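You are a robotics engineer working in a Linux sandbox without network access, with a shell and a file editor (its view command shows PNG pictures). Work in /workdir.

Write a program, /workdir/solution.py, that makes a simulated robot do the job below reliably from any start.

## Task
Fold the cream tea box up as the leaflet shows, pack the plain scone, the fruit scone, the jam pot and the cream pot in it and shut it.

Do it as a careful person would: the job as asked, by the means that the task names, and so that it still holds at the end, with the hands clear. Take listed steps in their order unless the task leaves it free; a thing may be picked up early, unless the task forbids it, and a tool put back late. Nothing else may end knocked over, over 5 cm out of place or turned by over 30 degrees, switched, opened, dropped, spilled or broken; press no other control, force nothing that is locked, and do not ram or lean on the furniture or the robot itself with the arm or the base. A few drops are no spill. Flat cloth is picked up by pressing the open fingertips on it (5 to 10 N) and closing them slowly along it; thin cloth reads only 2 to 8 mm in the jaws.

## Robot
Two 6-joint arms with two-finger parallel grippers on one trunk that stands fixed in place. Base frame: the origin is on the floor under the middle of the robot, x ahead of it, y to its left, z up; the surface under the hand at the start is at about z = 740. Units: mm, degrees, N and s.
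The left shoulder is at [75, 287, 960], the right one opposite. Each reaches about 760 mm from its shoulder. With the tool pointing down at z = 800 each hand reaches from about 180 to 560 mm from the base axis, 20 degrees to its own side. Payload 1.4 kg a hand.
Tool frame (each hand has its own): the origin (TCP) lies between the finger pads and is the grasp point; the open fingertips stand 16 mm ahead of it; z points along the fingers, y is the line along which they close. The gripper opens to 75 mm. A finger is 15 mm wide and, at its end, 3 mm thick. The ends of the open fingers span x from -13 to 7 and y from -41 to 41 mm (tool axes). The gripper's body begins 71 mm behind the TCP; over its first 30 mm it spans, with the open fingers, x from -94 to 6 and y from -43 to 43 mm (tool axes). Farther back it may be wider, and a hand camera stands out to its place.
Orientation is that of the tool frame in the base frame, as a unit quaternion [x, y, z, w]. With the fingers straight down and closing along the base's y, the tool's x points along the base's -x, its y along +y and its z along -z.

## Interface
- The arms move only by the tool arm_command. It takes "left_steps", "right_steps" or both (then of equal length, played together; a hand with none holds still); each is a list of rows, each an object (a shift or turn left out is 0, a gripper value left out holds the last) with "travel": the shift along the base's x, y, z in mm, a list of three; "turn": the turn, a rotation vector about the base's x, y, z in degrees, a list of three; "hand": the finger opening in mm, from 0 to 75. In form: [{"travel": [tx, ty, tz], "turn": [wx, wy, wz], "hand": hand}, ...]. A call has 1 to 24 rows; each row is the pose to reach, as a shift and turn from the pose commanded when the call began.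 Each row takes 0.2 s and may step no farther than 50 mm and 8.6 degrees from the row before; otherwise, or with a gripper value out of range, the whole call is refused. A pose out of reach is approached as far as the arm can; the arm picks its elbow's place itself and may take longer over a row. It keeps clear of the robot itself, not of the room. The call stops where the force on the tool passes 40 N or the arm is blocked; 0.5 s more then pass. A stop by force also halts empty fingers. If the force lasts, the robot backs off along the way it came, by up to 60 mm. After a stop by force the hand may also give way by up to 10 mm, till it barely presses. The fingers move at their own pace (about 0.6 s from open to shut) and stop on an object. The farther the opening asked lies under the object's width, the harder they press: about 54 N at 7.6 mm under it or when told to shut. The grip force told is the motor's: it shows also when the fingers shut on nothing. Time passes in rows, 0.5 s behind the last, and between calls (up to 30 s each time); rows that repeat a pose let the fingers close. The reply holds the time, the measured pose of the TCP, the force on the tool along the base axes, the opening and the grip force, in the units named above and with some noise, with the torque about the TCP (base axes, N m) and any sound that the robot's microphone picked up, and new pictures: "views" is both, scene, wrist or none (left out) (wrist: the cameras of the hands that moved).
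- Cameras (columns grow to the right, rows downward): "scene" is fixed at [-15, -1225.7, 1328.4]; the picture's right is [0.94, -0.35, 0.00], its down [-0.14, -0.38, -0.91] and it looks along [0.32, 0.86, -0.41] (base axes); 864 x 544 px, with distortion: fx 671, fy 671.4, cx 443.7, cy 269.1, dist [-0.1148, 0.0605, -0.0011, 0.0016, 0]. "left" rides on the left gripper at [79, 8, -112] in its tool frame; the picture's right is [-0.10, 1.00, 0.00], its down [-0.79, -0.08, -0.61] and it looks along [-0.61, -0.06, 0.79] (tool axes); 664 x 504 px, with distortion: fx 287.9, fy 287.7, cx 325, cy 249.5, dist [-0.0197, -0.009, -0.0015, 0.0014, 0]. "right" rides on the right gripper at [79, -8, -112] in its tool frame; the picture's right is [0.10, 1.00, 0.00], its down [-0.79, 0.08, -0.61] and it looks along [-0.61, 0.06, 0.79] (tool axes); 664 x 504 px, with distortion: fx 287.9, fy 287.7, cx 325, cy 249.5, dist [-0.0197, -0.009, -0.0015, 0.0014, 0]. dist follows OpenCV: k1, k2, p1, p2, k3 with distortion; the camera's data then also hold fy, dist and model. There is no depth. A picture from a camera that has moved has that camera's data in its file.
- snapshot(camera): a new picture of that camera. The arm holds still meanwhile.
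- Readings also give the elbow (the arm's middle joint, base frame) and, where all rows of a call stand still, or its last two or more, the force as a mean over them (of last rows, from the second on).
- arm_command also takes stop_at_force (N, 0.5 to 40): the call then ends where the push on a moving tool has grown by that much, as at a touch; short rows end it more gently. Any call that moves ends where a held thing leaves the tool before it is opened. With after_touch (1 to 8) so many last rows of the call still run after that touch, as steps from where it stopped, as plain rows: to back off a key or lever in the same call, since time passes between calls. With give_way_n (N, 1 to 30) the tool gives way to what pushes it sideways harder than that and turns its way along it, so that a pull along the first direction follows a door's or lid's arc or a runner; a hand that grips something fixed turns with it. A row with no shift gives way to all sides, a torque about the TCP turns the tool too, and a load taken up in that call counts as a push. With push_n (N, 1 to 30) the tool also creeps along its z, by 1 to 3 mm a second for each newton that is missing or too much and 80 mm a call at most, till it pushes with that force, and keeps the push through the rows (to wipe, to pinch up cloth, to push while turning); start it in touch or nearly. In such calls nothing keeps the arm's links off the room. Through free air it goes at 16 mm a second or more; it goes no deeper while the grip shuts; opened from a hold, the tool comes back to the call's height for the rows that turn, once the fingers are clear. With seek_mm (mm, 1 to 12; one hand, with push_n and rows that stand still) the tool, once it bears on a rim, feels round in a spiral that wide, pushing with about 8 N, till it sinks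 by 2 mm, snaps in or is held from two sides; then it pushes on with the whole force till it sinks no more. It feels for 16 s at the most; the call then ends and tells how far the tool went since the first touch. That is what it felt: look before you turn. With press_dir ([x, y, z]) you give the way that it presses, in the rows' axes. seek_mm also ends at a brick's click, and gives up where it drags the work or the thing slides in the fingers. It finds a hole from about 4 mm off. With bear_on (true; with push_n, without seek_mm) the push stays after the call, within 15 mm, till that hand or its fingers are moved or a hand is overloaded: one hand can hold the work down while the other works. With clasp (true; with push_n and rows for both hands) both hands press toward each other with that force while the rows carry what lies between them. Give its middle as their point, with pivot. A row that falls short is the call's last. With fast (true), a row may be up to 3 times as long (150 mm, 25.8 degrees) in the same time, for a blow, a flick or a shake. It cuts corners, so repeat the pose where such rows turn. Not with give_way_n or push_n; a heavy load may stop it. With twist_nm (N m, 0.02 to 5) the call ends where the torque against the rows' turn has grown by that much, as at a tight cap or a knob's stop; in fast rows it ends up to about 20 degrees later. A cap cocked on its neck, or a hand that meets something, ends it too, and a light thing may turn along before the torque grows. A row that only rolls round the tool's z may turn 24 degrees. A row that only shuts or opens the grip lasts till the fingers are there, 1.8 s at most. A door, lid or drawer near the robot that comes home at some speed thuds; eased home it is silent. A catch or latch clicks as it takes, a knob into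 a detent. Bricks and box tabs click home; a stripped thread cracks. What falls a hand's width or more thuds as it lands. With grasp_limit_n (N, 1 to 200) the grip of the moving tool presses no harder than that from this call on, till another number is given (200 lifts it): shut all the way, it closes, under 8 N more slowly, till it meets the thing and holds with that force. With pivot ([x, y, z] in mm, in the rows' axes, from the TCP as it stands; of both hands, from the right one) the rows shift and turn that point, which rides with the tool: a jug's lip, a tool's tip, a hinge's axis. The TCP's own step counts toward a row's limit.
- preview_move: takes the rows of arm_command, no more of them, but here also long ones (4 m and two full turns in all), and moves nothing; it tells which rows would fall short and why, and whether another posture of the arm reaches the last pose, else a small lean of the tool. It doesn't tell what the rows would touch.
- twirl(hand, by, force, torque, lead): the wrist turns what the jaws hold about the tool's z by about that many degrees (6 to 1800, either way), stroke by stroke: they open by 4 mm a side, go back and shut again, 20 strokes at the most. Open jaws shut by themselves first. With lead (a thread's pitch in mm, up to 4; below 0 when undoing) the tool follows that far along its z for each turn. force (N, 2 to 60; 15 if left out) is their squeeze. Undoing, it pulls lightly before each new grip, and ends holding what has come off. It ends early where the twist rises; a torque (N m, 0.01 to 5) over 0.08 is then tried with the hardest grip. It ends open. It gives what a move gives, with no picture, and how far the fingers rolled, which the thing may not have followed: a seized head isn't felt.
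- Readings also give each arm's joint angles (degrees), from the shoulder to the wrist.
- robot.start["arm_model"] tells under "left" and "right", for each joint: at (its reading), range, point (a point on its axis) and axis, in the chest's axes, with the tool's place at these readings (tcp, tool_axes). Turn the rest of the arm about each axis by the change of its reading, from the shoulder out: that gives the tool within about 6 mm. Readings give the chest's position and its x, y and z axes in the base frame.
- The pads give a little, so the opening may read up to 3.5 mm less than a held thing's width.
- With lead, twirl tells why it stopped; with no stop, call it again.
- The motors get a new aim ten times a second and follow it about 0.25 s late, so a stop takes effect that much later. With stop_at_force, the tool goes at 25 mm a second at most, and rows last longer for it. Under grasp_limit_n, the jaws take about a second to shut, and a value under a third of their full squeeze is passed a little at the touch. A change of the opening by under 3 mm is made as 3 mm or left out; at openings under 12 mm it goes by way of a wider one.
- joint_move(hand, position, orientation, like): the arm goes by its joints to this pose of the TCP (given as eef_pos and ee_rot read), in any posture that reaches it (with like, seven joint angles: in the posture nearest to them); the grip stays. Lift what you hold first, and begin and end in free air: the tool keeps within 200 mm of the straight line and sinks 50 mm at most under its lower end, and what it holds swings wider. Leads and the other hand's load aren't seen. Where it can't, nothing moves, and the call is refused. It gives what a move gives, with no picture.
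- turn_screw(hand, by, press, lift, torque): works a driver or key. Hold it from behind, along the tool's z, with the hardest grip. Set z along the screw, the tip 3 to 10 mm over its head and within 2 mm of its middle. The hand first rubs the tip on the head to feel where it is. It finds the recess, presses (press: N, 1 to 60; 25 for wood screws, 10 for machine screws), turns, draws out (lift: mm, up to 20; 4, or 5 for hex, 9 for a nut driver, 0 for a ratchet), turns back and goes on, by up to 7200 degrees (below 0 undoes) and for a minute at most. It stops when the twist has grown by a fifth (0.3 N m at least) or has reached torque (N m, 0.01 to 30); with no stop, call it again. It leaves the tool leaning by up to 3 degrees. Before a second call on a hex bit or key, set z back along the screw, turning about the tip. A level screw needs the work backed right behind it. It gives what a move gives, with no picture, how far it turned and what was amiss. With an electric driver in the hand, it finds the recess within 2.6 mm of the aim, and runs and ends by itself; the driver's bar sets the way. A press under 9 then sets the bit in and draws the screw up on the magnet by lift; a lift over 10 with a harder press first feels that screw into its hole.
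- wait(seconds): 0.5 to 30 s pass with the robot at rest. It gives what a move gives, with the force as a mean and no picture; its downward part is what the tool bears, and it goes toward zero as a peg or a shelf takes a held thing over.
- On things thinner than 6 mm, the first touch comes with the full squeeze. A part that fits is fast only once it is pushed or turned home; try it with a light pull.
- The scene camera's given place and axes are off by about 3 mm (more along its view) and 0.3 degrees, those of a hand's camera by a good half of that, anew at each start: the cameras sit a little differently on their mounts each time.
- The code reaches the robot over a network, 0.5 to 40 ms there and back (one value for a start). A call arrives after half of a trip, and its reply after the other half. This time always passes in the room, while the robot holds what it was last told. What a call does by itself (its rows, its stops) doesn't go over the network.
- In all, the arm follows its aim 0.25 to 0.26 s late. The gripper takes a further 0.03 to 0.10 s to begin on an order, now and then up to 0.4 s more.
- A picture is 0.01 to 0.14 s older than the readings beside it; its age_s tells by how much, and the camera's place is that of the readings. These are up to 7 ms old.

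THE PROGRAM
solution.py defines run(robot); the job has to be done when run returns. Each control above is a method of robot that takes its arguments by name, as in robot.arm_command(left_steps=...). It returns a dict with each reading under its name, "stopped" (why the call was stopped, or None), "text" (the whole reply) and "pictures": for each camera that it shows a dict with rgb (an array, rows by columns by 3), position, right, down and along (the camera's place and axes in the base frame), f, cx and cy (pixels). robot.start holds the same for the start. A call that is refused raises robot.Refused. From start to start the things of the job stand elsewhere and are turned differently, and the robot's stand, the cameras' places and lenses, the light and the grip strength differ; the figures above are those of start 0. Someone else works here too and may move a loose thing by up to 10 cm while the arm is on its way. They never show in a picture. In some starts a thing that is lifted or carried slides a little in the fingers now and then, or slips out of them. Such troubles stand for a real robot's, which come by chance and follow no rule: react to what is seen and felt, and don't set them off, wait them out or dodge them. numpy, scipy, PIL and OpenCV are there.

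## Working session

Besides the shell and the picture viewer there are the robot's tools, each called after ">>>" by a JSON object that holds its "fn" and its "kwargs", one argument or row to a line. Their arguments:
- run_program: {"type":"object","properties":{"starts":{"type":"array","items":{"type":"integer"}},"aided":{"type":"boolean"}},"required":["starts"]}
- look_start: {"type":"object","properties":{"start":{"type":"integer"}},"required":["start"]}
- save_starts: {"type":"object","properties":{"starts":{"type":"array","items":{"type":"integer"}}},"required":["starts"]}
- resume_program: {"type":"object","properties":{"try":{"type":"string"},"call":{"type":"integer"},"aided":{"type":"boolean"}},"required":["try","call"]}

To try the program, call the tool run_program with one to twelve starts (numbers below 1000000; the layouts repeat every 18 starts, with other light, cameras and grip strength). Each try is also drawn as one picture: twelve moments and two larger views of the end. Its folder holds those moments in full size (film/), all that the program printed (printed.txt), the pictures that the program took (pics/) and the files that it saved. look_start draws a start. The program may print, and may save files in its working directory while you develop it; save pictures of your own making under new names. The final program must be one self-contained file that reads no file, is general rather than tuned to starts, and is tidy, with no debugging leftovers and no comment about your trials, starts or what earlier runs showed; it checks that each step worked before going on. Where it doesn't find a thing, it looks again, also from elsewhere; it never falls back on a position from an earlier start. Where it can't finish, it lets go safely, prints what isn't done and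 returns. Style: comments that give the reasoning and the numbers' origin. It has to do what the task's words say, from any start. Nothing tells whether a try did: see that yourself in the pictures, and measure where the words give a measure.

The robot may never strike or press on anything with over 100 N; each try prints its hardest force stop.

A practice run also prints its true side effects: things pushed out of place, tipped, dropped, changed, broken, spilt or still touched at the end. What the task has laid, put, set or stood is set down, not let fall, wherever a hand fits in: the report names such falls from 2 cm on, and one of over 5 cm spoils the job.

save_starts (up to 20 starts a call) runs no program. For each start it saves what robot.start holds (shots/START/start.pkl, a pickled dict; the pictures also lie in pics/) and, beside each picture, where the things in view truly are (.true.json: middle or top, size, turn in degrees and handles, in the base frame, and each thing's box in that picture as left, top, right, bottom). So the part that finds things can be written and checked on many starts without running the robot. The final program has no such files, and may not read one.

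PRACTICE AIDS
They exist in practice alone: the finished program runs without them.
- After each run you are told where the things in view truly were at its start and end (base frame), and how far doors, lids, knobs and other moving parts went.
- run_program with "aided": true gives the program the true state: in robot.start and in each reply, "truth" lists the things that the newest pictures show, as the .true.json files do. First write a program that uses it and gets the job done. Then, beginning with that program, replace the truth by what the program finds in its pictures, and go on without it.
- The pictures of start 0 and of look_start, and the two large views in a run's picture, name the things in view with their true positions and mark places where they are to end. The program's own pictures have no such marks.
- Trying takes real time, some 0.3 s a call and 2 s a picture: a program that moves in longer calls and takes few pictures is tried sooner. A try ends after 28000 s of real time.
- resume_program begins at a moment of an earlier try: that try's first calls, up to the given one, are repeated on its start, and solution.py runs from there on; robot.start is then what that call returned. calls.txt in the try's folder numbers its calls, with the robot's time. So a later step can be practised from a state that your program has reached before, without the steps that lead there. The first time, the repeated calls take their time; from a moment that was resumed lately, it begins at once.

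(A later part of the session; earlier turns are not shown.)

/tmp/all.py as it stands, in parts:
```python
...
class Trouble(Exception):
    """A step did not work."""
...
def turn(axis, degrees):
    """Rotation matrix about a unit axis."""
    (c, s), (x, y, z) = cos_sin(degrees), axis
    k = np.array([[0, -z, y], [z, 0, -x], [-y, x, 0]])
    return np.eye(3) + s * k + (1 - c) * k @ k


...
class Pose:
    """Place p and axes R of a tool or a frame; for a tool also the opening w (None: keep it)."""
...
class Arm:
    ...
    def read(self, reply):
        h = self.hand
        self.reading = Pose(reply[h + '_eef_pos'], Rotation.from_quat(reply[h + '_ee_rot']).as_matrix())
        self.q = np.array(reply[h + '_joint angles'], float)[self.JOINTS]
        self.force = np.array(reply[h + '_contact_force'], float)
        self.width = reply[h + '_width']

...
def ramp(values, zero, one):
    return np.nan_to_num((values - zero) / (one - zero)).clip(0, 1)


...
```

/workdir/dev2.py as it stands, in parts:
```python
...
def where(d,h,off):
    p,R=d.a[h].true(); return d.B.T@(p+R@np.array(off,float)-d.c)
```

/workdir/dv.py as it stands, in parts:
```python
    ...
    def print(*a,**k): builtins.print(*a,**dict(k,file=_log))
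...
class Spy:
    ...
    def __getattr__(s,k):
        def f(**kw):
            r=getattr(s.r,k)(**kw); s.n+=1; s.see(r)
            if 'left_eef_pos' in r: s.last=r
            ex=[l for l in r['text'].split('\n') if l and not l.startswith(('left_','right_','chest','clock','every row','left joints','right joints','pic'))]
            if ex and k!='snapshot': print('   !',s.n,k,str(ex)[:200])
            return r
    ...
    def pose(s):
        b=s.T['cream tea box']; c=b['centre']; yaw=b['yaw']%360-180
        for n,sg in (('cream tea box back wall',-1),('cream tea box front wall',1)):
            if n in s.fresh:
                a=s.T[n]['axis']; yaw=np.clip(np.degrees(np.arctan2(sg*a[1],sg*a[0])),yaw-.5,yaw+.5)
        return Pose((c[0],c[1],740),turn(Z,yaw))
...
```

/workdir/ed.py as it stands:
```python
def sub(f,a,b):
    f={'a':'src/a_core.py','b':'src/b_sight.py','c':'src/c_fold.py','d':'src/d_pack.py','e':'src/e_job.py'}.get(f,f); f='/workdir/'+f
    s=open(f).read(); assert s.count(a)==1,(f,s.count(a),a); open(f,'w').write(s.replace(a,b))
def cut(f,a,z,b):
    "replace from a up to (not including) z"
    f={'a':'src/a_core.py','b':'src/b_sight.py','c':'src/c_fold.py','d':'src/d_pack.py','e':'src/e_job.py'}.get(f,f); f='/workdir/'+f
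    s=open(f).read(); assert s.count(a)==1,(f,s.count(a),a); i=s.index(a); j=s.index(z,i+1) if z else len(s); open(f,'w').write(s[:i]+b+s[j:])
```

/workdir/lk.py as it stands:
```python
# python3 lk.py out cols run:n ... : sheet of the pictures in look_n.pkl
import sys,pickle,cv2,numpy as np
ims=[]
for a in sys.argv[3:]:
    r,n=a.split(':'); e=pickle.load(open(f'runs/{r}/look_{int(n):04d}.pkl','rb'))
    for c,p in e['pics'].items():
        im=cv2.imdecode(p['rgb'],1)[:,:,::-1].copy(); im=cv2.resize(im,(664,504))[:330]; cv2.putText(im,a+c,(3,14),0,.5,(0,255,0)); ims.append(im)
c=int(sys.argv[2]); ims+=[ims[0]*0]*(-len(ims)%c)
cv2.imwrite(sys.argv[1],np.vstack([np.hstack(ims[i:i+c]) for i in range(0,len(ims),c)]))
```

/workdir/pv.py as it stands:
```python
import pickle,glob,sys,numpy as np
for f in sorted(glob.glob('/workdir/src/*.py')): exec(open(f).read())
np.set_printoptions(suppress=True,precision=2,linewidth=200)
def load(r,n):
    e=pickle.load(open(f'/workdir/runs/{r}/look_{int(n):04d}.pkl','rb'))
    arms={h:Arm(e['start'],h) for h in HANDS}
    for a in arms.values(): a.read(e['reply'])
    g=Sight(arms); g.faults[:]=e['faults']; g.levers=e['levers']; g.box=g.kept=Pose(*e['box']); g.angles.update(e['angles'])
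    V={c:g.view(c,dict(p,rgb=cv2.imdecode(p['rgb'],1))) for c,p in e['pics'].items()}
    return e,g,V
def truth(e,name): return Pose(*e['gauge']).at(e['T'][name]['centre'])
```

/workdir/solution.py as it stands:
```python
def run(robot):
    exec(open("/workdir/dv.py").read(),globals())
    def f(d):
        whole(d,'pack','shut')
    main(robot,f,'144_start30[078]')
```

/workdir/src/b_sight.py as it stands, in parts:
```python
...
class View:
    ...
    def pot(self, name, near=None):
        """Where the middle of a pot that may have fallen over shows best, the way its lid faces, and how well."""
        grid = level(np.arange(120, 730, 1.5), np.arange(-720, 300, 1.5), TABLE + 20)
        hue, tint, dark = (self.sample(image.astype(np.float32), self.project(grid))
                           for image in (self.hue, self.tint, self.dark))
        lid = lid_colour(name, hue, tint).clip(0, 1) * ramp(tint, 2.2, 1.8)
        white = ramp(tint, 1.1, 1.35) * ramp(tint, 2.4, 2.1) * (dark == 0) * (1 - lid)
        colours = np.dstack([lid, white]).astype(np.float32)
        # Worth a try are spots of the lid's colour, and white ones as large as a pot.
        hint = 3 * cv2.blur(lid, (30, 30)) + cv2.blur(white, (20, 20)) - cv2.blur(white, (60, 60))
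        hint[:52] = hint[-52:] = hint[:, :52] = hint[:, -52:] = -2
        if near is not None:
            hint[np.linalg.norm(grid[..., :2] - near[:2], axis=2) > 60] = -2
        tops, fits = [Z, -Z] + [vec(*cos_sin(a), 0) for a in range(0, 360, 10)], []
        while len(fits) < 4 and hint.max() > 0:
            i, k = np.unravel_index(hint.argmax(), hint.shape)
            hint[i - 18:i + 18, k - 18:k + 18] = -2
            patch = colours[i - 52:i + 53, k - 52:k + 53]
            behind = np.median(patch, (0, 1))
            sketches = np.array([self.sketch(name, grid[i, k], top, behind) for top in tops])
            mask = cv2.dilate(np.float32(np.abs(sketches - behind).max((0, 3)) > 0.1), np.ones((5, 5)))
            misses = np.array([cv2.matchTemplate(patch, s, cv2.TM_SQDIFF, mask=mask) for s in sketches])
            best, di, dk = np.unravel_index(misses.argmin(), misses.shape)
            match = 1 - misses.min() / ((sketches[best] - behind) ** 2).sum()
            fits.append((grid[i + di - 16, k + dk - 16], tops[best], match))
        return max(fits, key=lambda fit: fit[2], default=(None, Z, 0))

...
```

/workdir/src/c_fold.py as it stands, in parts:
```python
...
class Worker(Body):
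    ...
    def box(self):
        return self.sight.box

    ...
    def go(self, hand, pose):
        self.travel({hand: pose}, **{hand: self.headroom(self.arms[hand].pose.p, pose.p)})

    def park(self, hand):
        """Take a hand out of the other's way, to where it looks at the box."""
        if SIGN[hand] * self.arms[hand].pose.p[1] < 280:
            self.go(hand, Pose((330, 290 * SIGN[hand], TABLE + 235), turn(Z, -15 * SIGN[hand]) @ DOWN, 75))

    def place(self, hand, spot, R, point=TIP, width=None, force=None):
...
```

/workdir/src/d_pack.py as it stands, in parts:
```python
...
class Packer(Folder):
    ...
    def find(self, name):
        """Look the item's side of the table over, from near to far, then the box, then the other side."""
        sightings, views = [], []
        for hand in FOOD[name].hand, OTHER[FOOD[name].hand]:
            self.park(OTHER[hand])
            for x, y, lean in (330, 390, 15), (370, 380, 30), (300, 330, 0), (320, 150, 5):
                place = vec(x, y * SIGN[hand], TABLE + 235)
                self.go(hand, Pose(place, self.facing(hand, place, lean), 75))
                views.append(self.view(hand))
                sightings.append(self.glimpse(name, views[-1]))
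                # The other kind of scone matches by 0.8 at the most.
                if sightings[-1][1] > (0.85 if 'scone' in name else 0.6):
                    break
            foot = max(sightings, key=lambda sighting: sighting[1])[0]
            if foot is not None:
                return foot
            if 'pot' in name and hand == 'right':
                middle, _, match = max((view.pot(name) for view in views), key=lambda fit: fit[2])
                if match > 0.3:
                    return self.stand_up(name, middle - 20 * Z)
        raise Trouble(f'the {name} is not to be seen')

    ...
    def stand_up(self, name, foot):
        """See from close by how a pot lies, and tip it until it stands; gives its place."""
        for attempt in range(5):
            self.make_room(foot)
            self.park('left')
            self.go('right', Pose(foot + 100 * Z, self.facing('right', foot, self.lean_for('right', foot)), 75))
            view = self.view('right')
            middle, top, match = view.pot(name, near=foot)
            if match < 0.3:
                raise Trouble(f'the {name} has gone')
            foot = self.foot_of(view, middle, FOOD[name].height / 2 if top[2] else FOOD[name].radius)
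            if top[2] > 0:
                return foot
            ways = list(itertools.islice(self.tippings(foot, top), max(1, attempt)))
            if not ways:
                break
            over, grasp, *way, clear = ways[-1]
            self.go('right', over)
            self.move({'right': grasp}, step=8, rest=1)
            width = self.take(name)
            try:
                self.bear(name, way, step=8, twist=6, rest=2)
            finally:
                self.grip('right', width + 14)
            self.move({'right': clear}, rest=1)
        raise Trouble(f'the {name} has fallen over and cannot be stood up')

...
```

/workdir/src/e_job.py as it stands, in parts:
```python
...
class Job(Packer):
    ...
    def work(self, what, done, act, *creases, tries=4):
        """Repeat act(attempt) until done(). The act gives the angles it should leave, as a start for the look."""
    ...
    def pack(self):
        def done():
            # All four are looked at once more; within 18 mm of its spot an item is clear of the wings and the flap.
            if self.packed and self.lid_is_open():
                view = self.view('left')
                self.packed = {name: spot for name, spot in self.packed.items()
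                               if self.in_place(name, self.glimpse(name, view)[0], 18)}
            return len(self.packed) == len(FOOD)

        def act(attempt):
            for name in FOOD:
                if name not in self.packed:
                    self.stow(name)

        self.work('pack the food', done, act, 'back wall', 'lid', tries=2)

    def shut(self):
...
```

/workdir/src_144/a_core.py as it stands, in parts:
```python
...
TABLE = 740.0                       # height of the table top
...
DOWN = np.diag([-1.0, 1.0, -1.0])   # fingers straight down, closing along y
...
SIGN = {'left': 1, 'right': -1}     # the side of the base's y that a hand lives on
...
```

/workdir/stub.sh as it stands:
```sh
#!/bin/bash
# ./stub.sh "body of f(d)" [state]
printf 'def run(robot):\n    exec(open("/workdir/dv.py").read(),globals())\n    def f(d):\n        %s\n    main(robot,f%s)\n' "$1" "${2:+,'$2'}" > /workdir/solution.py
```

```bash
cd /workdir; grep -v "stops so far\|see cream None" runs/146_start308/log.txt | cut -c1-220 | sed -n 12,100p; python3 - <<'E'
exec(open('/workdir/pv.py').read())
for n in 632,635,638,641,664,673:
    e,g,V=load('146_start308',n); v=V['right']; print(n,v.pot('cream pot'),truth(e,'cream pot'), v.pot('cream pot',truth(e,'cream pot')))
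E
python3 lk.py pics/k1.png 3 146_start308:632 146_start308:638 146_start308:641
```

```text
755 1140s    inspect  [94 94] box[373.9  47. ] -4.6 err[ 7.1 -5.1] -0.6
pack the cream pot: the cream pot is not to be seen
787 1173s    inspect  [93 93] box[373.4  46.6] -4.7 err[ 6.7 -5.5] -0.6
801 1189s STAND_UP cream pot
803 1194s HAUL [383. 166.] 30
807 1197s    approach  [77 85] box[372.5  46.2] -4.6 err[ 5.8 -6. ] -0.6 LID=7/10~
817 1211s    inspect  [94 91] box[382.2 165.9] -4.7 err[ 8.5 -4.1] -0.7 LID=7/6
823    tipping [ 351. -191.  740.] [-0. -0. -1.] lean,heading (-25, 21) (50, 21) [('jam', array([405., 135., 758.]), 0), ('cre', array([ 348., -185.,  754.]), 180)]
828    took cream 44.9
830    bear z 33 w 44.9 [ 9. 10. -7.] tilt 105 
836    tipping [ 349. -190.  740.] [0.9 0.3 0. ] lean,heading (-25, 20) (50, 21) [('jam', array([405., 135., 758.]), 0), ('cre', array([ 350., -185.,  764.]), 87)]
841    took cream 46.4
843    bear z 26 w 46.4 [ 0.  5. -1.] tilt 12 
848 1258s STAND_UP cream pot
851 1261s CARRY cream pot 5
   ! 852 preview_move ['right hand would fall short: row 11, 12, 13 (row 11: the arm would meet the other arm; short by 43.0 mm and 0.0 degrees; another posture of the arm reaches the last pose)']
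   ! 853 preview_move ['right hand would fall short: row 13, 14, 15 (row 13: the arm would meet the other arm; short by 42.0 mm and 0.0 degrees; another posture of the arm reaches the last pose)']
   ! 854 preview_move ['right hand would fall short: row 13, 14, 15 (row 13: the arm would meet the other arm; short by 43.0 mm and 0.0 degrees; another posture of the arm reaches the last pose)']
   ! 855 preview_move ['right hand would fall short: row 13, 14, 15 (row 13: the arm would meet the other arm; short by 41.0 mm and 0.0 degrees; another posture of the arm reaches the last pose)']
   ! 856 preview_move ['right hand would fall short: row 11 (row 11: the arm would meet the other arm; short by 15.0 mm and 0.0 degrees; another posture of the arm reaches the last pose)']
   ! 857 preview_move ['right hand would fall short: row 13, 14 (row 13: the arm would meet the other arm; short by 18.0 mm and 0.0 degrees; another posture of the arm reaches the last pose)']
   ! 858 preview_move ['right hand would fall short: row 13 (row 13: the arm would meet the other arm; short by 16.0 mm and 0.0 degrees; another posture of the arm reaches the last pose)']
   ! 859 preview_move ['right hand would fall short: row 13 (row 13: the arm would meet the other arm; short by 15.0 mm and 0.0 degrees; another posture of the arm reaches the last pose)']
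   ! 862 preview_move ['right hand would fall short: row 11, 12, 13 (row 11: the arm would meet the other arm; short by 43.0 mm and 0.0 degrees; another posture of the arm reaches the last pose)']
   ! 863 preview_move ['right hand would fall short: row 13, 14, 15 (row 13: the arm would meet the other arm; short by 42.0 mm and 0.0 degrees; another posture of the arm reaches the last pose)']
   ! 864 preview_move ['right hand would fall short: row 13, 14, 15 (row 13: the arm would meet the other arm; short by 43.0 mm and 0.0 degrees; another posture of the arm reaches the last pose)']
   ! 865 preview_move ['right hand would fall short: row 13, 14, 15 (row 13: the arm would meet the other arm; short by 41.0 mm and 0.0 degrees; another posture of the arm reaches the last pose)']
   ! 869 preview_move ['right hand would fall short: row 11, 12, 13 (row 11: the arm would meet the other arm; short by 40.0 mm and 0.0 degrees; another posture of the arm reaches the last pose)']
   ! 870 preview_move ['right hand would fall short: row 13, 14, 15 (row 13: the arm would meet the other arm; short by 41.0 mm and 0.0 degrees; another posture of the arm reaches the last pose)']
   ! 871 preview_move ['right hand would fall short: row 13, 14, 15 (row 13: the arm would meet the other arm; short by 43.0 mm and 0.0 degrees; another posture of the arm reaches the last pose)']
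   ! 872 preview_move ['right hand would fall short: row 13, 14, 15 (row 13: the arm would meet the other arm; short by 45.0 mm and 0.0 degrees; another posture of the arm reaches the last pose)']
   ! 873 preview_move ['right hand would fall short: row 11 (row 11: the arm would meet the other arm; short by 14.0 mm and 0.0 degrees; another posture of the arm reaches the last pose)']
   ! 874 preview_move ['right hand would fall short: row 13 (row 13: the arm would meet the other arm; short by 15.0 mm and 0.0 degrees; another posture of the arm reaches the last pose)']
   ! 875 preview_move ['right hand would fall short: row 13 (row 13: the arm would meet the other arm; short by 20.0 mm and 0.0 degrees; another posture of the arm reaches the last pose)']
   ! 876 preview_move ['right hand would fall short: row 13 (row 13: the arm would meet the other arm; short by 20.0 mm and 0.0 degrees; another posture of the arm reaches the last pose)']
880 1265s  see cream [ 340. -195.  740.] 0.99 err[ 0.1 -7.3] z740  
882 1267s  see cream [ 341. -194.  740.] 0.98 err[ 0.4 -6.3] z740  
885    took cream 47.0
891    bear z 65 w 47.0 [-5.  5. -5.] tilt 0 
894 1286s    glance  [88 74] box[381.2 165.7] -4.7 err[ 7.6 -4.4] -0.7 LW=94/90?
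896    bear z 53 w 47.0 [-6.  5. -6.] tilt 0 
902 1294s    glance  [90 86] box[381.1 165.7] -4.7 err[ 7.4 -4.5] -0.7
902 1294s  see cream [347. 136. 743.] 0.96 err[ 6.7 -4.9] z743  
pack the food: could not pack the cream pot
909 1301s    inspect  [95 94] box[382.1 165.6] -4.7 err[ 8.5 -4.5] -0.7 LW=91/90
910 1301s  see plain [417. 193. 743.] 0.83 err[ 3.1 -5.2] z743  
910 1301s  see fruit [349. 201. 743.] 0.96 err[ 4.1 -4.3] z743  
910 1301s  see jam p [409. 131. 743.] 0.83 err[ 3.6 -4.3] z743  
924 1318s  see cream [347. 135. 743.] 0.80 err[ 6.3 -6.4] z743  
928 1320s    inspect  [95 94] box[382.1 165.7] -4.7 err[ 8.5 -4.4] -0.7
929 1320s  see plain [417. 193. 743.] 0.85 err[ 3.7 -5.3] z743  
929 1320s  see fruit [349. 201. 743.] 0.95 err[ 4.3 -4.3] z743  
929 1320s  see jam p [409. 131. 743.] 0.80 err[ 3.7 -4.2] z743  
929 1320s  see cream [346. 138. 743.] 0.99 err[ 5.8 -3.8] z743  
929 1320s SHUT_LID
   ! 930 preview_move ['left hand would fall short: row 3, 4 (row 3: joint 6 at its end (1 is at the shoulder); short by 3.0 mm and 1.0 degrees; no clear posture reaches the last pose from here; it does with the tool tur
   ! 931 preview_move ['left hand would fall short: row 4, 5, 6 (row 4: joint 6 at its end (1 is at the shoulder); short by 3.0 mm and 2.0 degrees; no clear posture reaches the last pose from here; it does with the tool 
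   ! 932 preview_move ['left hand would fall short: row 4, 5, 6 (row 4: joint 6 at its end (1 is at the shoulder); short by 19.0 mm and 9.0 degrees; no clear posture reaches the last pose from here; it does with the tool
   ! 933 preview_move ['left hand would fall short: row 4, 5, 6 (row 4: joint 6 at its end (1 is at the shoulder); short by 38.0 mm and 17.0 degrees; no clear posture reaches the last pose from here; it does with the too
shut the lid: no way for the arms
940 1332s    inspect  [94 93] box[381.9 165.2] -4.8 err[ 8.3 -4.9] -0.8
940 1332s SHUT_LID
   ! 941 preview_move ['left hand would fall short: row 3, 4 (row 3: joint 6 at its end (1 is at the shoulder); short by 3.0 mm and 1.0 degrees; no clear posture reaches the last pose from here; it does with the tool tur
   ! 942 preview_move ['left hand would fall short: row 4, 5, 6 (row 4: joint 6 at its end (1 is at the shoulder); short by 3.0 mm and 2.0 degrees; no clear posture reaches the last pose from here; it does with the tool 
   ! 943 preview_move ['left hand would fall short: row 4, 5, 6 (row 4: joint 6 at its end (1 is at the shoulder); short by 19.0 mm and 9.0 degrees; no clear posture reaches the last pose from here; it does with the tool
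   ! 944 preview_move ['left hand would fall short: row 4, 5, 6 (row 4: joint 6 at its end (1 is at the shoulder); short by 38.0 mm and 17.0 degrees; no clear posture reaches the last pose from here; it does with the too
shut the lid: no way for the arms
951 1342s    inspect  [95 93] box[382.3 165.7] -4.8 err[ 8.6 -4.4] -0.7
951 1342s SHUT_LID
   ! 952 preview_move ['left hand would fall short: row 3, 4 (row 3: joint 6 at its end (1 is at the shoulder); short by 3.0 mm and 1.0 degrees; no clear posture reaches the last pose from here; it does with the tool tur
   ! 953 preview_move ['left hand would fall short: row 4, 5, 6 (row 4: joint 6 at its end (1 is at the shoulder); short by 3.0 mm and 2.0 degrees; no clear posture reaches the last pose from here; it does with the tool 
   ! 954 preview_move ['left hand would fall short: row 4, 5, 6 (row 4: joint 6 at its end (1 is at the shoulder); short by 19.0 mm and 9.0 degrees; no clear posture reaches the last pose from here; it does with the tool
   ! 955 preview_move ['left hand would fall short: row 4, 5, 6 (row 4: joint 6 at its end (1 is at the shoulder); short by 38.0 mm and 17.0 degrees; no clear posture reaches the last pose from here; it does with the too
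shut the lid: no way for the arms
962 1353s    inspect  [95 93] box[382.2 165.4] -4.7 err[ 8.6 -4.6] -0.7
962 1353s SHUT_LID
   ! 963 preview_move ['left hand would fall short: row 3, 4 (row 3: joint 6 at its end (1 is at the shoulder); short by 3.0 mm and 1.0 degrees; no clear posture reaches the last pose from here; it does with the tool tur
   ! 964 preview_move ['left hand would fall short: row 4, 5, 6 (row 4: joint 6 at its end (1 is at the shoulder); short by 3.0 mm and 2.0 degrees; no clear posture reaches the last pose from here; it does with the tool 
   ! 965 preview_move ['left hand would fall short: row 4, 5, 6 (row 4: joint 6 at its end (1 is at the shoulder); short by 19.0 mm and 9.0 degrees; no clear posture reaches the last pose from here; it does with the tool
   ! 966 preview_move ['left hand would fall short: row 4, 5, 6 (row 4: joint 6 at its end (1 is at the shoulder); short by 38.0 mm and 17.0 degrees; no clear posture reaches the last pose from here; it does with the too
shut the lid: no way for the arms
973 1363s    inspect  [94 94] box[382.2 165.6] -4.7 err[ 8.5 -4.5] -0.7
Traceback (most recent call last):
  File "<string>", line 10, in main
  File "solution.py", line 4, in f
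    whole(d,'pack','shut')
    ~~~~~^^^^^^^^^^^^^^^^^
  File "<string>", line 190, in whole
  File "/workdir/src/e_job.py", line 206, in shut
632 (array([ 555., -144.,  760.]), array([-0.64,  0.77,  0.  ]), np.float32(-0.09996033)) [ 348.39 -184.61  754.  ] (array([ 346.5, -195. ,  760. ]), array([-0., -0., -1.]), np.float32(0.6761559))
635 (array([490.5, -78. , 760. ]), array([ 0.64, -0.77,  0.  ]), np.float32(-0.07015991)) [ 348.39 -184.61  754.  ] (array([ 417. , -214.5,  760. ]), array([ 0.64, -0.77,  0.  ]), np.float32(0.030183256))
638 (array([513. ,  85.5, 760. ]), array([ 0.77, -0.64,  0.  ]), np.float32(0.022180617)) [ 348.39 -184.61  754.  ] (array([ 346.5, -192. ,  760. ]), array([-0.98,  0.17,  0.  ]), np.float32(0.5472368))
641 (array([528.,  90., 760.]), array([ 0.64, -0.77,  0.  ]), np.float32(0.12904036)) [ 348.39 -184.61  754.  ] (array([ 351., -192.,  760.]), array([-0., -0., -1.]), np.float32(0.7961134))
664 (array([ 556.5, -126. ,  760. ]), array([-0.64,  0.77,  0.  ]), np.float32(-0.09854972)) [ 348.39 -184.61  754.  ] (array([ 348. , -196.5,  760. ]), array([-0.94,  0.34,  0.  ]), np.float32(0.5099591))
673 (array([526.5,  90. , 760. ]), array([ 0.64, -0.77,  0.  ]), np.float32(0.11939013)) [ 348.39 -184.61  754.  ] (array([ 351., -192.,  760.]), array([-0., -0., -1.]), np.float32(0.78356767))
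```

View /workdir/pics/k1.png

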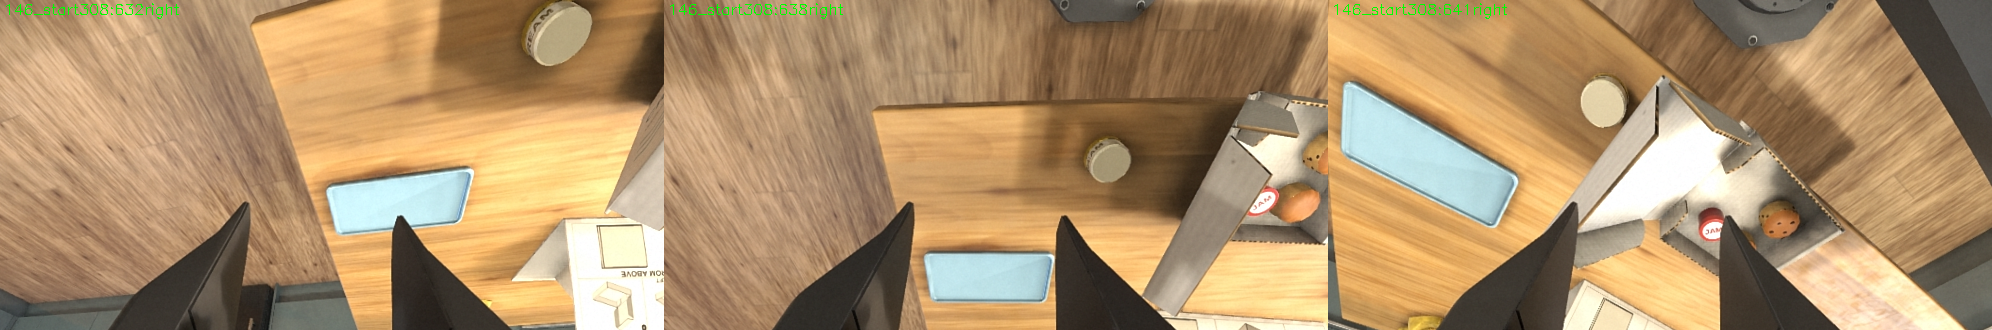

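```bash
cd /workdir; cat > /tmp/e4.py <<'E'
exec(open('/workdir/ed.py').read())
sub('b','''        # Worth a try are spots of the lid's colour, and white ones as large as a pot.
        hint = 3 * cv2.blur(lid, (30, 30)) + cv2.blur(white, (20, 20)) - cv2.blur(white, (60, 60))
''','''        # Worth a try are spots of either colour that are no larger than a pot.
        hint = (cv2.blur(colours, (22, 22)) - 2 * cv2.blur(colours, (64, 64))).clip(0) @ (2, 1)
''')
sub('b','len(fits) < 4 and','len(fits) < 6 and')
sub('c','''        if SIGN[hand] * self.arms[hand].pose.p[1] < 280:
            self.go(hand, Pose((330, 290 * SIGN[hand], TABLE + 235), turn(Z, -15 * SIGN[hand]) @ DOWN, 75))
''','''        aside = 190 + max(100, SIGN[hand] * self.box.p[1])
        if SIGN[hand] * self.arms[hand].pose.p[1] < aside - 10:
            self.go(hand, Pose((330, aside * SIGN[hand], TABLE + 235), turn(Z, -15 * SIGN[hand]) @ DOWN, 75))
''')
sub('e','''        self.work('pack the food', done, act, 'back wall', 'lid', tries=2)
''','''        berth = self.berth
        try:
            self.work('pack the food', done, act, 'back wall', 'lid', tries=2)
        finally:
            self.berth = berth      # the box may have been hauled aside to get at something
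''')
sub('dv.py',"'every row',","'every row','stops so far',")
E
python3 /tmp/e4.py; sed -i 's/for d in sorted(glob.glob(f.runs\/{r}\*.)):/for d in sorted(x[:-8] for x in glob.glob(f"runs\/{r}*\/log.txt")):/' pe.py; python3 pe.py far 144_start30[078] 146_start308 125_start244 2>&1 | grep -v "^146.* 7[0-9][0-9] " | head -70
```

```text
jam match pct [0.59 0.62 0.65 0.68 0.79]
cream match pct [0.65 0.66 0.68 0.72 0.73]
20 of 59 upright & right; time 0.9115911136239262
144_start300 415 jam pot 0.43 [-7. -2.] top 60 tilt 87 394
144_start300 418 jam pot 0.60 [-9. -2.] top 60 tilt 87 360
144_start300 421 jam pot 0.29 [ 4. 15.] top -120 tilt 87 426
144_start300 424 jam pot 0.40 [-277.  375.] top 1.0 tilt 87 457
144_start307 410 jam pot 0.40 [-8. -2.] top -140 tilt 87 430
144_start307 413 jam pot 0.45 [-9. -0.] top -130 tilt 87 396
144_start307 416 jam pot 0.21 [-105.  503.] top 1.0 tilt 87 456
144_start307 419 jam pot 0.12 [-14.  17.] top 50 tilt 87 479
144_start308 439 jam pot 0.68 [-5. -2.] top 180 tilt 87 387
144_start308 442 jam pot 0.64 [-5. -2.] top 180 tilt 87 350
144_start308 445 jam pot 0.54 [-5. -1.] top -60 tilt 87 402
144_start308 448 jam pot 0.67 [-1. -1.] top 180 tilt 87 381
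144_start308 453 jam pot 0.63 [-4. -2.] top 180 tilt 87 190
144_start308 455 jam pot 0.64 [-5. -1.] top 180 tilt 87 176
144_start308 613 cream pot 0.74 [-60. -98.] top -1.0 tilt 0 168
144_start308 631 cream pot 0.72 [ 0. -7.] top -1.0 tilt 180 377
144_start308 634 cream pot 0.45 [292. 107.] top -1.0 tilt 180 342
144_start308 637 cream pot 0.56 [109. 238.] top 30 tilt 180 382
144_start308 640 cream pot 0.79 [ 6. -7.] top -1.0 tilt 180 341
144_start308 663 cream pot 0.61 [ 5. -7.] top -10 tilt 180 374
144_start308 666 cream pot 0.43 [290. 108.] top -1.0 tilt 180 341
144_start308 669 cream pot 0.59 [109. 243.] top 20 tilt 180 384
144_start308 672 cream pot 0.78 [ 6. -7.] top -1.0 tilt 180 341
146_start308 632 cream pot 0.69 [ 0. -7.] top -1.0 tilt 180 377
146_start308 635 cream pot 0.23 [  69. -275.] top 80 tilt 180 341
146_start308 638 cream pot 0.55 [109. 246.] top 20 tilt 180 382
146_start308 641 cream pot 0.80 [ 5. -7.] top -1.0 tilt 180 341
146_start308 664 cream pot 0.52 [ 2. -9.] top 160 tilt 180 374
146_start308 667 cream pot 0.25 [279. 195.] top -40 tilt 180 342
146_start308 670 cream pot 0.57 [109. 246.] top 20 tilt 180 383
146_start308 673 cream pot 0.79 [ 5. -7.] top -1.0 tilt 180 341
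146_start308 696 cream pot 0.67 [ 0. -9.] top -1.0 tilt 180 373
146_start308 699 cream pot 0.46 [289. 111.] top -1.0 tilt 180 339
```

```bash
cd /workdir; cat > /tmp/e5.py <<'E'
exec(open('/workdir/ed.py').read())
sub('b','''        white = ramp(tint, 1.1, 1.35) * ramp(tint, 2.4, 2.1) * (dark == 0) * (1 - lid)
''','''        # What is hidden might be either.
        white = np.where(dark == 0, ramp(tint, 1.1, 1.35) * ramp(tint, 2.4, 2.1) * (1 - lid), 0.5)
''')
sub('b','''> 0.1), np.ones((5, 5)))''','''> 0.1), np.ones((9, 9)))''')
E
python3 /tmp/e5.py; python3 pe.py far 144_start30[078] 146_start308 125_start244 2>&1 | grep -v "^146.* 7[0-9][0-9] " | head -70;  python3 lk.py pics/k1.png 3 144_start308:613 146_start308:699 144_start300:424
```

```text
jam match pct [0.56 0.56 0.61 0.63 0.77]
cream match pct [0.64 0.64 0.65 0.69 0.71]
21 of 59 upright & right; time 0.9005909410573668
144_start300 415 jam pot 0.40 [-7. -2.] top 60 tilt 87 394
144_start300 418 jam pot 0.50 [-9. -2.] top 60 tilt 87 360
144_start300 421 jam pot 0.09 [-282. -140.] top 0 tilt 87 426
144_start300 424 jam pot 0.19 [-101.  145.] top 40 tilt 87 457
144_start307 410 jam pot 0.32 [-8.  1.] top -130 tilt 87 430
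144_start307 413 jam pot 0.41 [-9. -0.] top -130 tilt 87 396
144_start307 416 jam pot 0.11 [-3.  1.] top -130 tilt 87 456
144_start307 419 jam pot 0.18 [-171.  499.] top 160 tilt 87 479
144_start308 439 jam pot 0.62 [-5. -2.] top 180 tilt 87 387
144_start308 442 jam pot 0.57 [-5. -2.] top 180 tilt 87 350
144_start308 445 jam pot 0.39 [-8. -2.] top -60 tilt 87 402
144_start308 448 jam pot 0.63 [-1. -1.] top 180 tilt 87 381
144_start308 453 jam pot 0.61 [-4. -2.] top 180 tilt 87 190
144_start308 455 jam pot 0.60 [-5. -1.] top 180 tilt 87 176
144_start308 631 cream pot 0.70 [-1. -7.] top -1.0 tilt 180 377
144_start308 634 cream pot 0.35 [292. 104.] top -1.0 tilt 180 342
144_start308 637 cream pot 0.50 [ 0. -5.] top 160 tilt 180 382
144_start308 640 cream pot 0.71 [ 6. -9.] top -1.0 tilt 180 341
144_start308 663 cream pot 0.67 [-1. -7.] top -1.0 tilt 180 374
144_start308 666 cream pot 0.32 [290. 107.] top -1.0 tilt 180 341
144_start308 669 cream pot 0.51 [ 0. -5.] top 170 tilt 180 384
144_start308 672 cream pot 0.69 [ 6. -7.] top -1.0 tilt 180 341
146_start308 632 cream pot 0.66 [-1. -7.] top -1.0 tilt 180 377
146_start308 635 cream pot 0.16 [ 155. -237.] top 80 tilt 180 341
146_start308 638 cream pot 0.50 [-1. -5.] top 160 tilt 180 382
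146_start308 641 cream pot 0.72 [ 5. -7.] top -1.0 tilt 180 341
146_start308 664 cream pot 0.65 [-1. -7.] top -1.0 tilt 180 374
146_start308 667 cream pot 0.29 [292. 105.] top -1.0 tilt 180 342
146_start308 670 cream pot 0.49 [-1. -5.] top 160 tilt 180 383
146_start308 673 cream pot 0.70 [ 5. -7.] top -1.0 tilt 180 341
146_start308 696 cream pot 0.63 [ 0. -7.] top -1.0 tilt 180 373
146_start308 699 cream pot 0.32 [289. 110.] top -1.0 tilt 180 339
```

View /workdir/pics/k1.png

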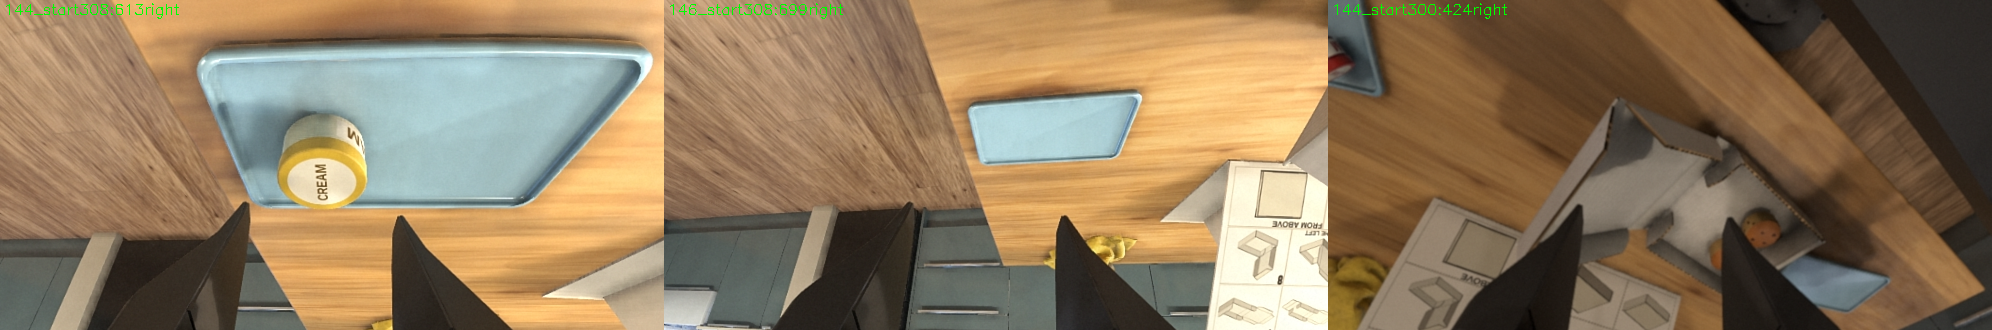

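```bash
cd /workdir; cat > /tmp/e6.py <<'E'
exec(open('/workdir/ed.py').read())
sub('d','''                if match > 0.3:
                    return self.stand_up''','''                # The leaflet's white side matches a cream pot by up to 0.35.
                if match > (0.25 if 'jam' in name else 0.42):
                    return self.stand_up''')
sub('d','''            if match < 0.3:
                raise Trouble(f'the {name} has gone')
            foot = self.foot_of''','''            if match < 0.2:
                raise Trouble(f'the {name} has gone')
            foot = self.foot_of''')
E
python3 /tmp/e6.py; time python3 pe.py near 13[5-6]_ 14[0-5]_ 2>&1 | grep -v "144_start30[078]"| head -20; python3 lk.py pics/k1.png 3 145_start307:423 146_start308:822 146_start308:835; ls runs/145_start307/look* runs/146_start308/look_08*
```

```text
jam match pct [0.43 0.52 0.62 0.66 0.73]
cream match pct [0.34 0.61 0.68 0.71 0.78]
165 of 194 upright & right; time 0.4374593963328096
136_start269 426 cream pot 0.15 [  3. -64.] top -130 tilt 0 325
141_start287 426 cream pot 0.12 [  5. -67.] top -130 tilt 0 324
141_start287 429 cream pot 0.01 [ 85. -37.] top -120 tilt 0 291
145_start307 411 jam pot 0.33 [-8.  1.] top -130 tilt 87 430
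145_start307 414 jam pot 0.44 [-11.  -0.] top -130 tilt 87 396
145_start307 417 jam pot 0.17 [-4.  1.] top -130 tilt 87 456
145_start307 420 jam pot -0.09 [0. 5.] top 50 tilt 87 480
runs/145_start307/look_0406.pkl
runs/145_start307/look_0411.pkl
runs/145_start307/look_0414.pkl
runs/145_start307/look_0417.pkl
runs/145_start307/look_0420.pkl
runs/145_start307/look_0423.pkl
runs/145_start307/look_0436.pkl
runs/145_start307/look_0440.pkl
runs/145_start307/look_0442.pkl
runs/145_start307/look_0447.pkl
runs/145_start307/look_0449.pkl
runs/145_start307/look_0454.pkl
runs/145_start307/look_0457.pkl
runs/145_start307/look_0462.pkl
runs/145_start307/look_0465.pkl
runs/145_start307/look_0469.pkl
runs/145_start307/look_0471.pkl
runs/145_start307/look_0476.pkl
runs/145_start307/look_0478.pkl
runs/145_start307/look_0483.pkl
runs/145_start307/look_0486.pkl
runs/145_start307/look_0491.pkl
runs/145_start307/look_0495.pkl
runs/145_start307/look_0496.pkl
runs/145_start307/look_0500.pkl
runs/145_start307/look_0516.pkl
runs/145_start307/look_0520.pkl
runs/146_start308/look_0801.pkl
runs/146_start308/look_0807.pkl
runs/146_start308/look_0817.pkl
runs/146_start308/look_0822.pkl
runs/146_start308/look_0835.pkl
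runs/146_start308/look_0848.pkl
runs/146_start308/look_0851.pkl
runs/146_start308/look_0880.pkl
runs/146_start308/look_0882.pkl
runs/146_start308/look_0887.pkl
runs/146_start308/look_0889.pkl
runs/146_start308/look_0894.pkl
runs/146_start308/look_0897.pkl
real	0m51.441s
user	1m35.876s
sys	0m4.746s
```

```bash
cd /workdir; cp -r src src_147
./stub.sh "whole(d)"
```

```text
(no output)
```

>>> {"fn": "run_program", "kwargs": {
  "starts": [309,310,311,312,314,315,316,317,318,319,320,321],
  "aided": true
}}

```text
start 309: the program ran to its end; ended at 900 s after 501 calls; force stops 0; side effects: none; picture: runs/147_start309/film.png
truly, at the start (base frame, mm): cream tea box middle [344.0, 128.0, 741.0], turned 178.0 degrees; plain scone middle [429.0, 401.0, 760.0], turned -161.0 degrees; cream tea box inside top [344.0, 126.0, 743.0], turned 178.0 degrees; fruit scone middle [514.0, 430.0, 760.0], turned -121.0 degrees; jam pot middle [391.0, -420.0, 760.0], turned -23.0 degrees; cream pot middle [426.0, -337.0, 759.0], turned -23.0 degrees; cream tea box front wall middle [349.0, 239.0, 741.0], turned to -0.0 degrees (shut 90.0, open 0.0); cream tea box wall top middle [350.0, 264.0, 741.0], turned to 0.0 degrees (shut 90.0, open 0.0); cream tea box inner wall middle [351.0, 288.0, 741.0], turned to 0.0 degrees (shut 90.0, open 0.0); cream tea box right front ear middle [243.0, 245.0, 741.0], turned to -0.0 degrees (shut 90.0, open 0.0); cream tea box left front ear middle [454.0, 237.0, 741.0], turned to -0.0 degrees (shut 90.0, open 0.0); cream tea box right side middle [238.0, 133.0, 741.0], turned to 0.0 degrees (shut 90.0, open 0.0); cream tea box left side middle [450.0, 124.0, 741.0], turned to 0.0 degrees (shut 90.0, open 0.0);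 cream tea box back wall middle [339.0, 17.0, 741.0], turned to -0.0 degrees (shut 90.0, open 0.0); preserves tray middle [408.0, -378.0, 745.0], turned -23.0 degrees; cream tea box right back ear middle [234.0, 22.0, 741.0], turned to 0.0 degrees (shut 90.0, open 0.0)
truly, at the end (base frame, mm): cream tea box middle [389.0, 51.0, 741.0], turned 176.0 degrees; cream tea box inside top [388.0, 49.0, 743.0], turned 176.0 degrees; cream tea box wall top middle [395.0, 137.0, 785.0], turned to 89.1 degrees (shut 90.0, open 0.0); cream tea box right side middle [305.0, 57.0, 763.0], turned to 89.6 degrees (shut 90.0, open 0.0); cream tea box right lid wing middle [309.0, 52.0, 765.0], turned to 90.1 degrees (shut 90.0, open 0.0); cream tea box lid middle [388.0, 44.0, 781.0], turned to 95.0 degrees (shut 90.0, open 0.0); cream tea box inner wall middle [395.0, 133.0, 763.0], turned to 90.0 degrees (shut 90.0, open 0.0); cream tea box front wall middle [395.0, 140.0, 763.0], turned to 89.3 degrees (shut 90.0, open 0.0); cream tea box lid flap middle [394.0, 128.0, 761.0], turned to 84.5 degrees (shut 90.0, open 0.0); cream tea box right back ear middle [323.0, -31.0, 763.0], turned to 89.3 degrees (shut 90.0, open 0.0); cream tea box back wall middle [382.0, -39.0, 763.0], turned to 87.2 degrees (shut 90.0, open 0.0); cream tea box left side middle [473.0, 45.0, 763.0], turned to 89.6 degrees (shut 90.0, open 0.0); preserves tray middle [408.0, -378.0, 745.0], turned -23.0 degrees; box leaflet middle [664.0, 45.0, 873.0], turned -85.0 degrees; scone tray middle [472.0, 416.0, 745.0], turned -71.0 degrees
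truly, parts that move: cream tea box front wall turns from 90 (shut) to 0 (open) degrees: -0 at the start, -0.1 to 90 on the way, 89.3 at the end; cream tea box wall top turns from 90 (shut) to 0 (open) degrees: 0 at the start, 0 to 97.6 on the way, 89.1 at the end; cream tea box inner wall turns from 90 (shut) to 0 (open) degrees: 0 at the start, 0 to 110.6 on the way, 90 at the end; cream tea box right front ear turns from 90 (shut) to 0 (open) degrees: -0 at the start, -30.4 to 142.4 on the way, 89.5 at the end; cream tea box left front ear turns from 90 (shut) to 0 (open) degrees: -0 at the start, -27.9 to 144.3 on the way, 89.5 at the end; cream tea box right side turns from 90 (shut) to 0 (open) degrees: 0 at the start, -0.1 to 147.1 on the way, 89.6 at the end; cream tea box left side turns from 90 (shut) to 0 (open) degrees: 0 at the start, 0 to 146.6 on the way, 89.6 at the end; cream tea box back wall turns from 90 (shut) to 0 (open) degrees: -0 at the start, -0.3 to 90.7 on the way, 87.2 at the end
done

start 310: the program ran to its end; ended at 886 s after 510 calls; force stops 0; side effects: none; picture: runs/147_start310/film.png
truly, at the start (base frame, mm): cream tea box middle [501.0, -10.0, 741.0], turned 169.0 degrees; plain scone middle [432.0, 343.0, 760.0], turned 156.0 degrees; cream tea box inside top [501.0, -12.0, 743.0], turned 169.0 degrees; fruit scone middle [514.0, 307.0, 760.0], turned -164.0 degrees; jam pot middle [502.0, -493.0, 760.0], turned -45.0 degrees; cream pot middle [565.0, -429.0, 759.0], turned -45.0 degrees; cream tea box right lid wing middle [366.0, -208.0, 741.0], turned to 0.0 degrees (shut 90.0, open 0.0); cream tea box right front ear middle [419.0, 120.0, 741.0], turned to -0.0 degrees (shut 90.0,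 open 0.0); cream tea box right back ear middle [377.0, -99.0, 741.0], turned to 0.0 degrees (shut 90.0, open 0.0); cream tea box right side middle [398.0, 9.0, 741.0], turned to 0.0 degrees (shut 90.0, open 0.0); cream tea box lid middle [461.0, -223.0, 741.0], turned to 0.0 degrees (shut 90.0, open 0.0); cream tea box lid flap middle [442.0, -322.0, 741.0], turned to 0.0 degrees (shut 90.0, open 0.0); cream tea box back wall middle [481.0, -119.0, 741.0], turned to -0.0 degrees (shut 90.0, open 0.0); cream tea box front wall middle [522.0, 98.0, 741.0], turned to -0.0 degrees (shut 90.0, open 0.0); cream tea box wall top middle [527.0, 123.0, 741.0], turned to 0.0 degrees (shut 90.0, open 0.0); cream tea box inner wall middle [531.0, 147.0, 741.0], turned to 0.0 degrees (shut 90.0, open 0.0)
truly, at the end (base frame, mm): cream tea box inside top [382.0, 51.0, 743.0], turned 174.0 degrees; cream tea box lid middle [382.0, 46.0, 781.0], turned to 94.8 degrees (shut 90.0, open 0.0); cream tea box right lid wing middle [303.0, 57.0, 765.0], turned to 89.8 degrees (shut 90.0, open 0.0); cream tea box right side middle [299.0, 62.0, 763.0], turned to 89.6 degrees (shut 90.0, open 0.0); cream tea box wall top middle [392.0, 138.0, 785.0], turned to 88.6 degrees (shut 90.0, open 0.0); cream tea box inner wall middle [391.0, 135.0, 764.0], turned to 90.4 degrees (shut 90.0, open 0.0); cream tea box lid flap middle [391.0, 130.0, 761.0], turned to 84.8 degrees (shut 90.0, open 0.0); cream tea box front wall middle [392.0, 142.0, 763.0], turned to 89.3 degrees (shut 90.0, open 0.0); cream tea box right back ear middle [314.0, -26.0, 763.0], turned to 89.3 degrees (shut 90.0, open 0.0); cream tea box back wall middle [373.0, -37.0, 763.0], turned to 87.5 degrees (shut 90.0,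 open 0.0); cream tea box left lid wing middle [461.0, 40.0, 765.0], turned to 90.7 degrees (shut 90.0, open 0.0); cream tea box left side middle [466.0, 44.0, 763.0], turned to 89.6 degrees (shut 90.0, open 0.0); scone tray middle [473.0, 325.0, 745.0], turned -114.0 degrees; preserves tray middle [533.0, -461.0, 745.0], turned -45.0 degrees; box leaflet middle [774.0, 7.0, 873.0], turned -103.0 degrees
truly, parts that move: cream tea box right lid wing turns from 90 (shut) to 0 (open) degrees: 0 at the start, 0 to 151.4 on the way, 89.8 at the end; cream tea box right front ear turns from 90 (shut) to 0 (open) degrees: -0 at the start, -27.9 to 140.1 on the way, 89.5 at the end; cream tea box right back ear turns from 90 (shut) to 0 (open) degrees: 0 at the start, -27.9 to 148.7 on the way, 89.3 at the end; cream tea box right side turns from 90 (shut) to 0 (open) degrees: 0 at the start, -0.5 to 146.4 on the way, 89.6 at the end; cream tea box lid turns from 90 (shut) to 0 (open) degrees: 0 at the start, -0.9 to 94.8 on the way, 94.8 at the end; cream tea box lid flap turns from 90 (shut) to 0 (open) degrees: 0 at the start, -2.2 to 124.1 on the way, 84.8 at the end; cream tea box back wall turns from 90 (shut) to 0 (open) degrees: -0 at the start, -1.6 to 90.8 on the way, 87.5 at the end; cream tea box front wall turns from 90 (shut) to 0 (open) degrees: -0 at the start, -0.1 to 90 on the way, 89.3 at the end
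done

start 311: the program ran to its end; ended at 860 s after 481 calls; force stops 0; side effects: none; picture: runs/147_start311/film.png
truly, at the start (base frame, mm): cream tea box middle [485.0, -126.0, 741.0], turned -176.0 degrees; plain scone middle [474.0, 262.0, 760.0], turned 147.0 degrees; cream tea box inside top [485.0, -128.0, 743.0], turned -176.0 degrees; fruit scone middle [550.0, 213.0, 760.0], turned -173.0 degrees; jam pot middle [330.0, -477.0, 760.0], turned -113.0 degrees; cream pot middle [413.0, -512.0, 759.0], turned -113.0 degrees; cream tea box right back ear middle [387.0, -242.0, 741.0], turned to 0.0 degrees (shut 90.0, open 0.0); cream tea box right side middle [379.0, -133.0, 741.0], turned to 0.0 degrees (shut 90.0, open 0.0); cream tea box right lid wing middle [403.0, -351.0, 741.0], turned to 0.0 degrees (shut 90.0, open 0.0); cream tea box back wall middle [492.0, -237.0, 741.0], turned to -0.0 degrees (shut 90.0, open 0.0); cream tea box right front ear middle [372.0, -20.0, 741.0], turned to -0.0 degrees (shut 90.0, open 0.0); cream tea box lid middle [498.0, -342.0, 741.0], turned to 0.0 degrees (shut 90.0, open 0.0); scone tray middle [512.0, 237.0, 745.0], turned -123.0 degrees; cream tea box front wall middle [478.0, -15.0, 741.0], turned to -0.0 degrees (shut 90.0, open 0.0); cream tea box left back ear middle [597.0, -229.0, 741.0], turned to 0.0 degrees (shut 90.0, open 0.0); cream tea box wall top middle [476.0, 9.0, 741.0], turned to -0.0 degrees (shut 90.0, open 0.0)
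truly, at the end (base frame, mm): cream tea box inside top [384.0, 51.0, 743.0], turned 174.0 degrees; cream tea box lid middle [383.0, 45.0, 781.0], turned to 95.0 degrees (shut 90.0, open 0.0); cream tea box right lid wing middle [304.0, 56.0, 765.0], turned to 89.9 degrees (shut 90.0, open 0.0); cream tea box right side middle [300.0, 61.0, 763.0], turned to 89.6 degrees (shut 90.0, open 0.0); cream tea box wall top middle [393.0, 138.0, 785.0], turned to 89.2 degrees (shut 90.0, open 0.0); cream tea box inner wall middle [392.0, 134.0, 763.0], turned to 89.9 degrees (shut 90.0, open 0.0); cream tea box lid flap middle [392.0, 130.0, 761.0], turned to 84.5 degrees (shut 90.0, open 0.0); cream tea box front wall middle [393.0, 141.0, 763.0], turned to 89.3 degrees (shut 90.0, open 0.0); cream tea box right back ear middle [315.0, -27.0, 763.0], turned to 89.3 degrees (shut 90.0, open 0.0); cream tea box back wall middle [374.0, -37.0, 763.0], turned to 87.2 degrees (shut 90.0, open 0.0); cream tea box left lid wing middle [462.0, 39.0, 765.0], turned to 90.4 degrees (shut 90.0, open 0.0); cream tea box left side middle [467.0, 44.0, 763.0], turned to 89.6 degrees (shut 90.0, open 0.0); scone tray middle [512.0, 237.0, 745.0], turned -123.0 degrees; preserves tray middle [372.0, -494.0, 745.0], turned -113.0 degrees; box leaflet middle [705.0, -105.0, 873.0], turned -86.0 degrees
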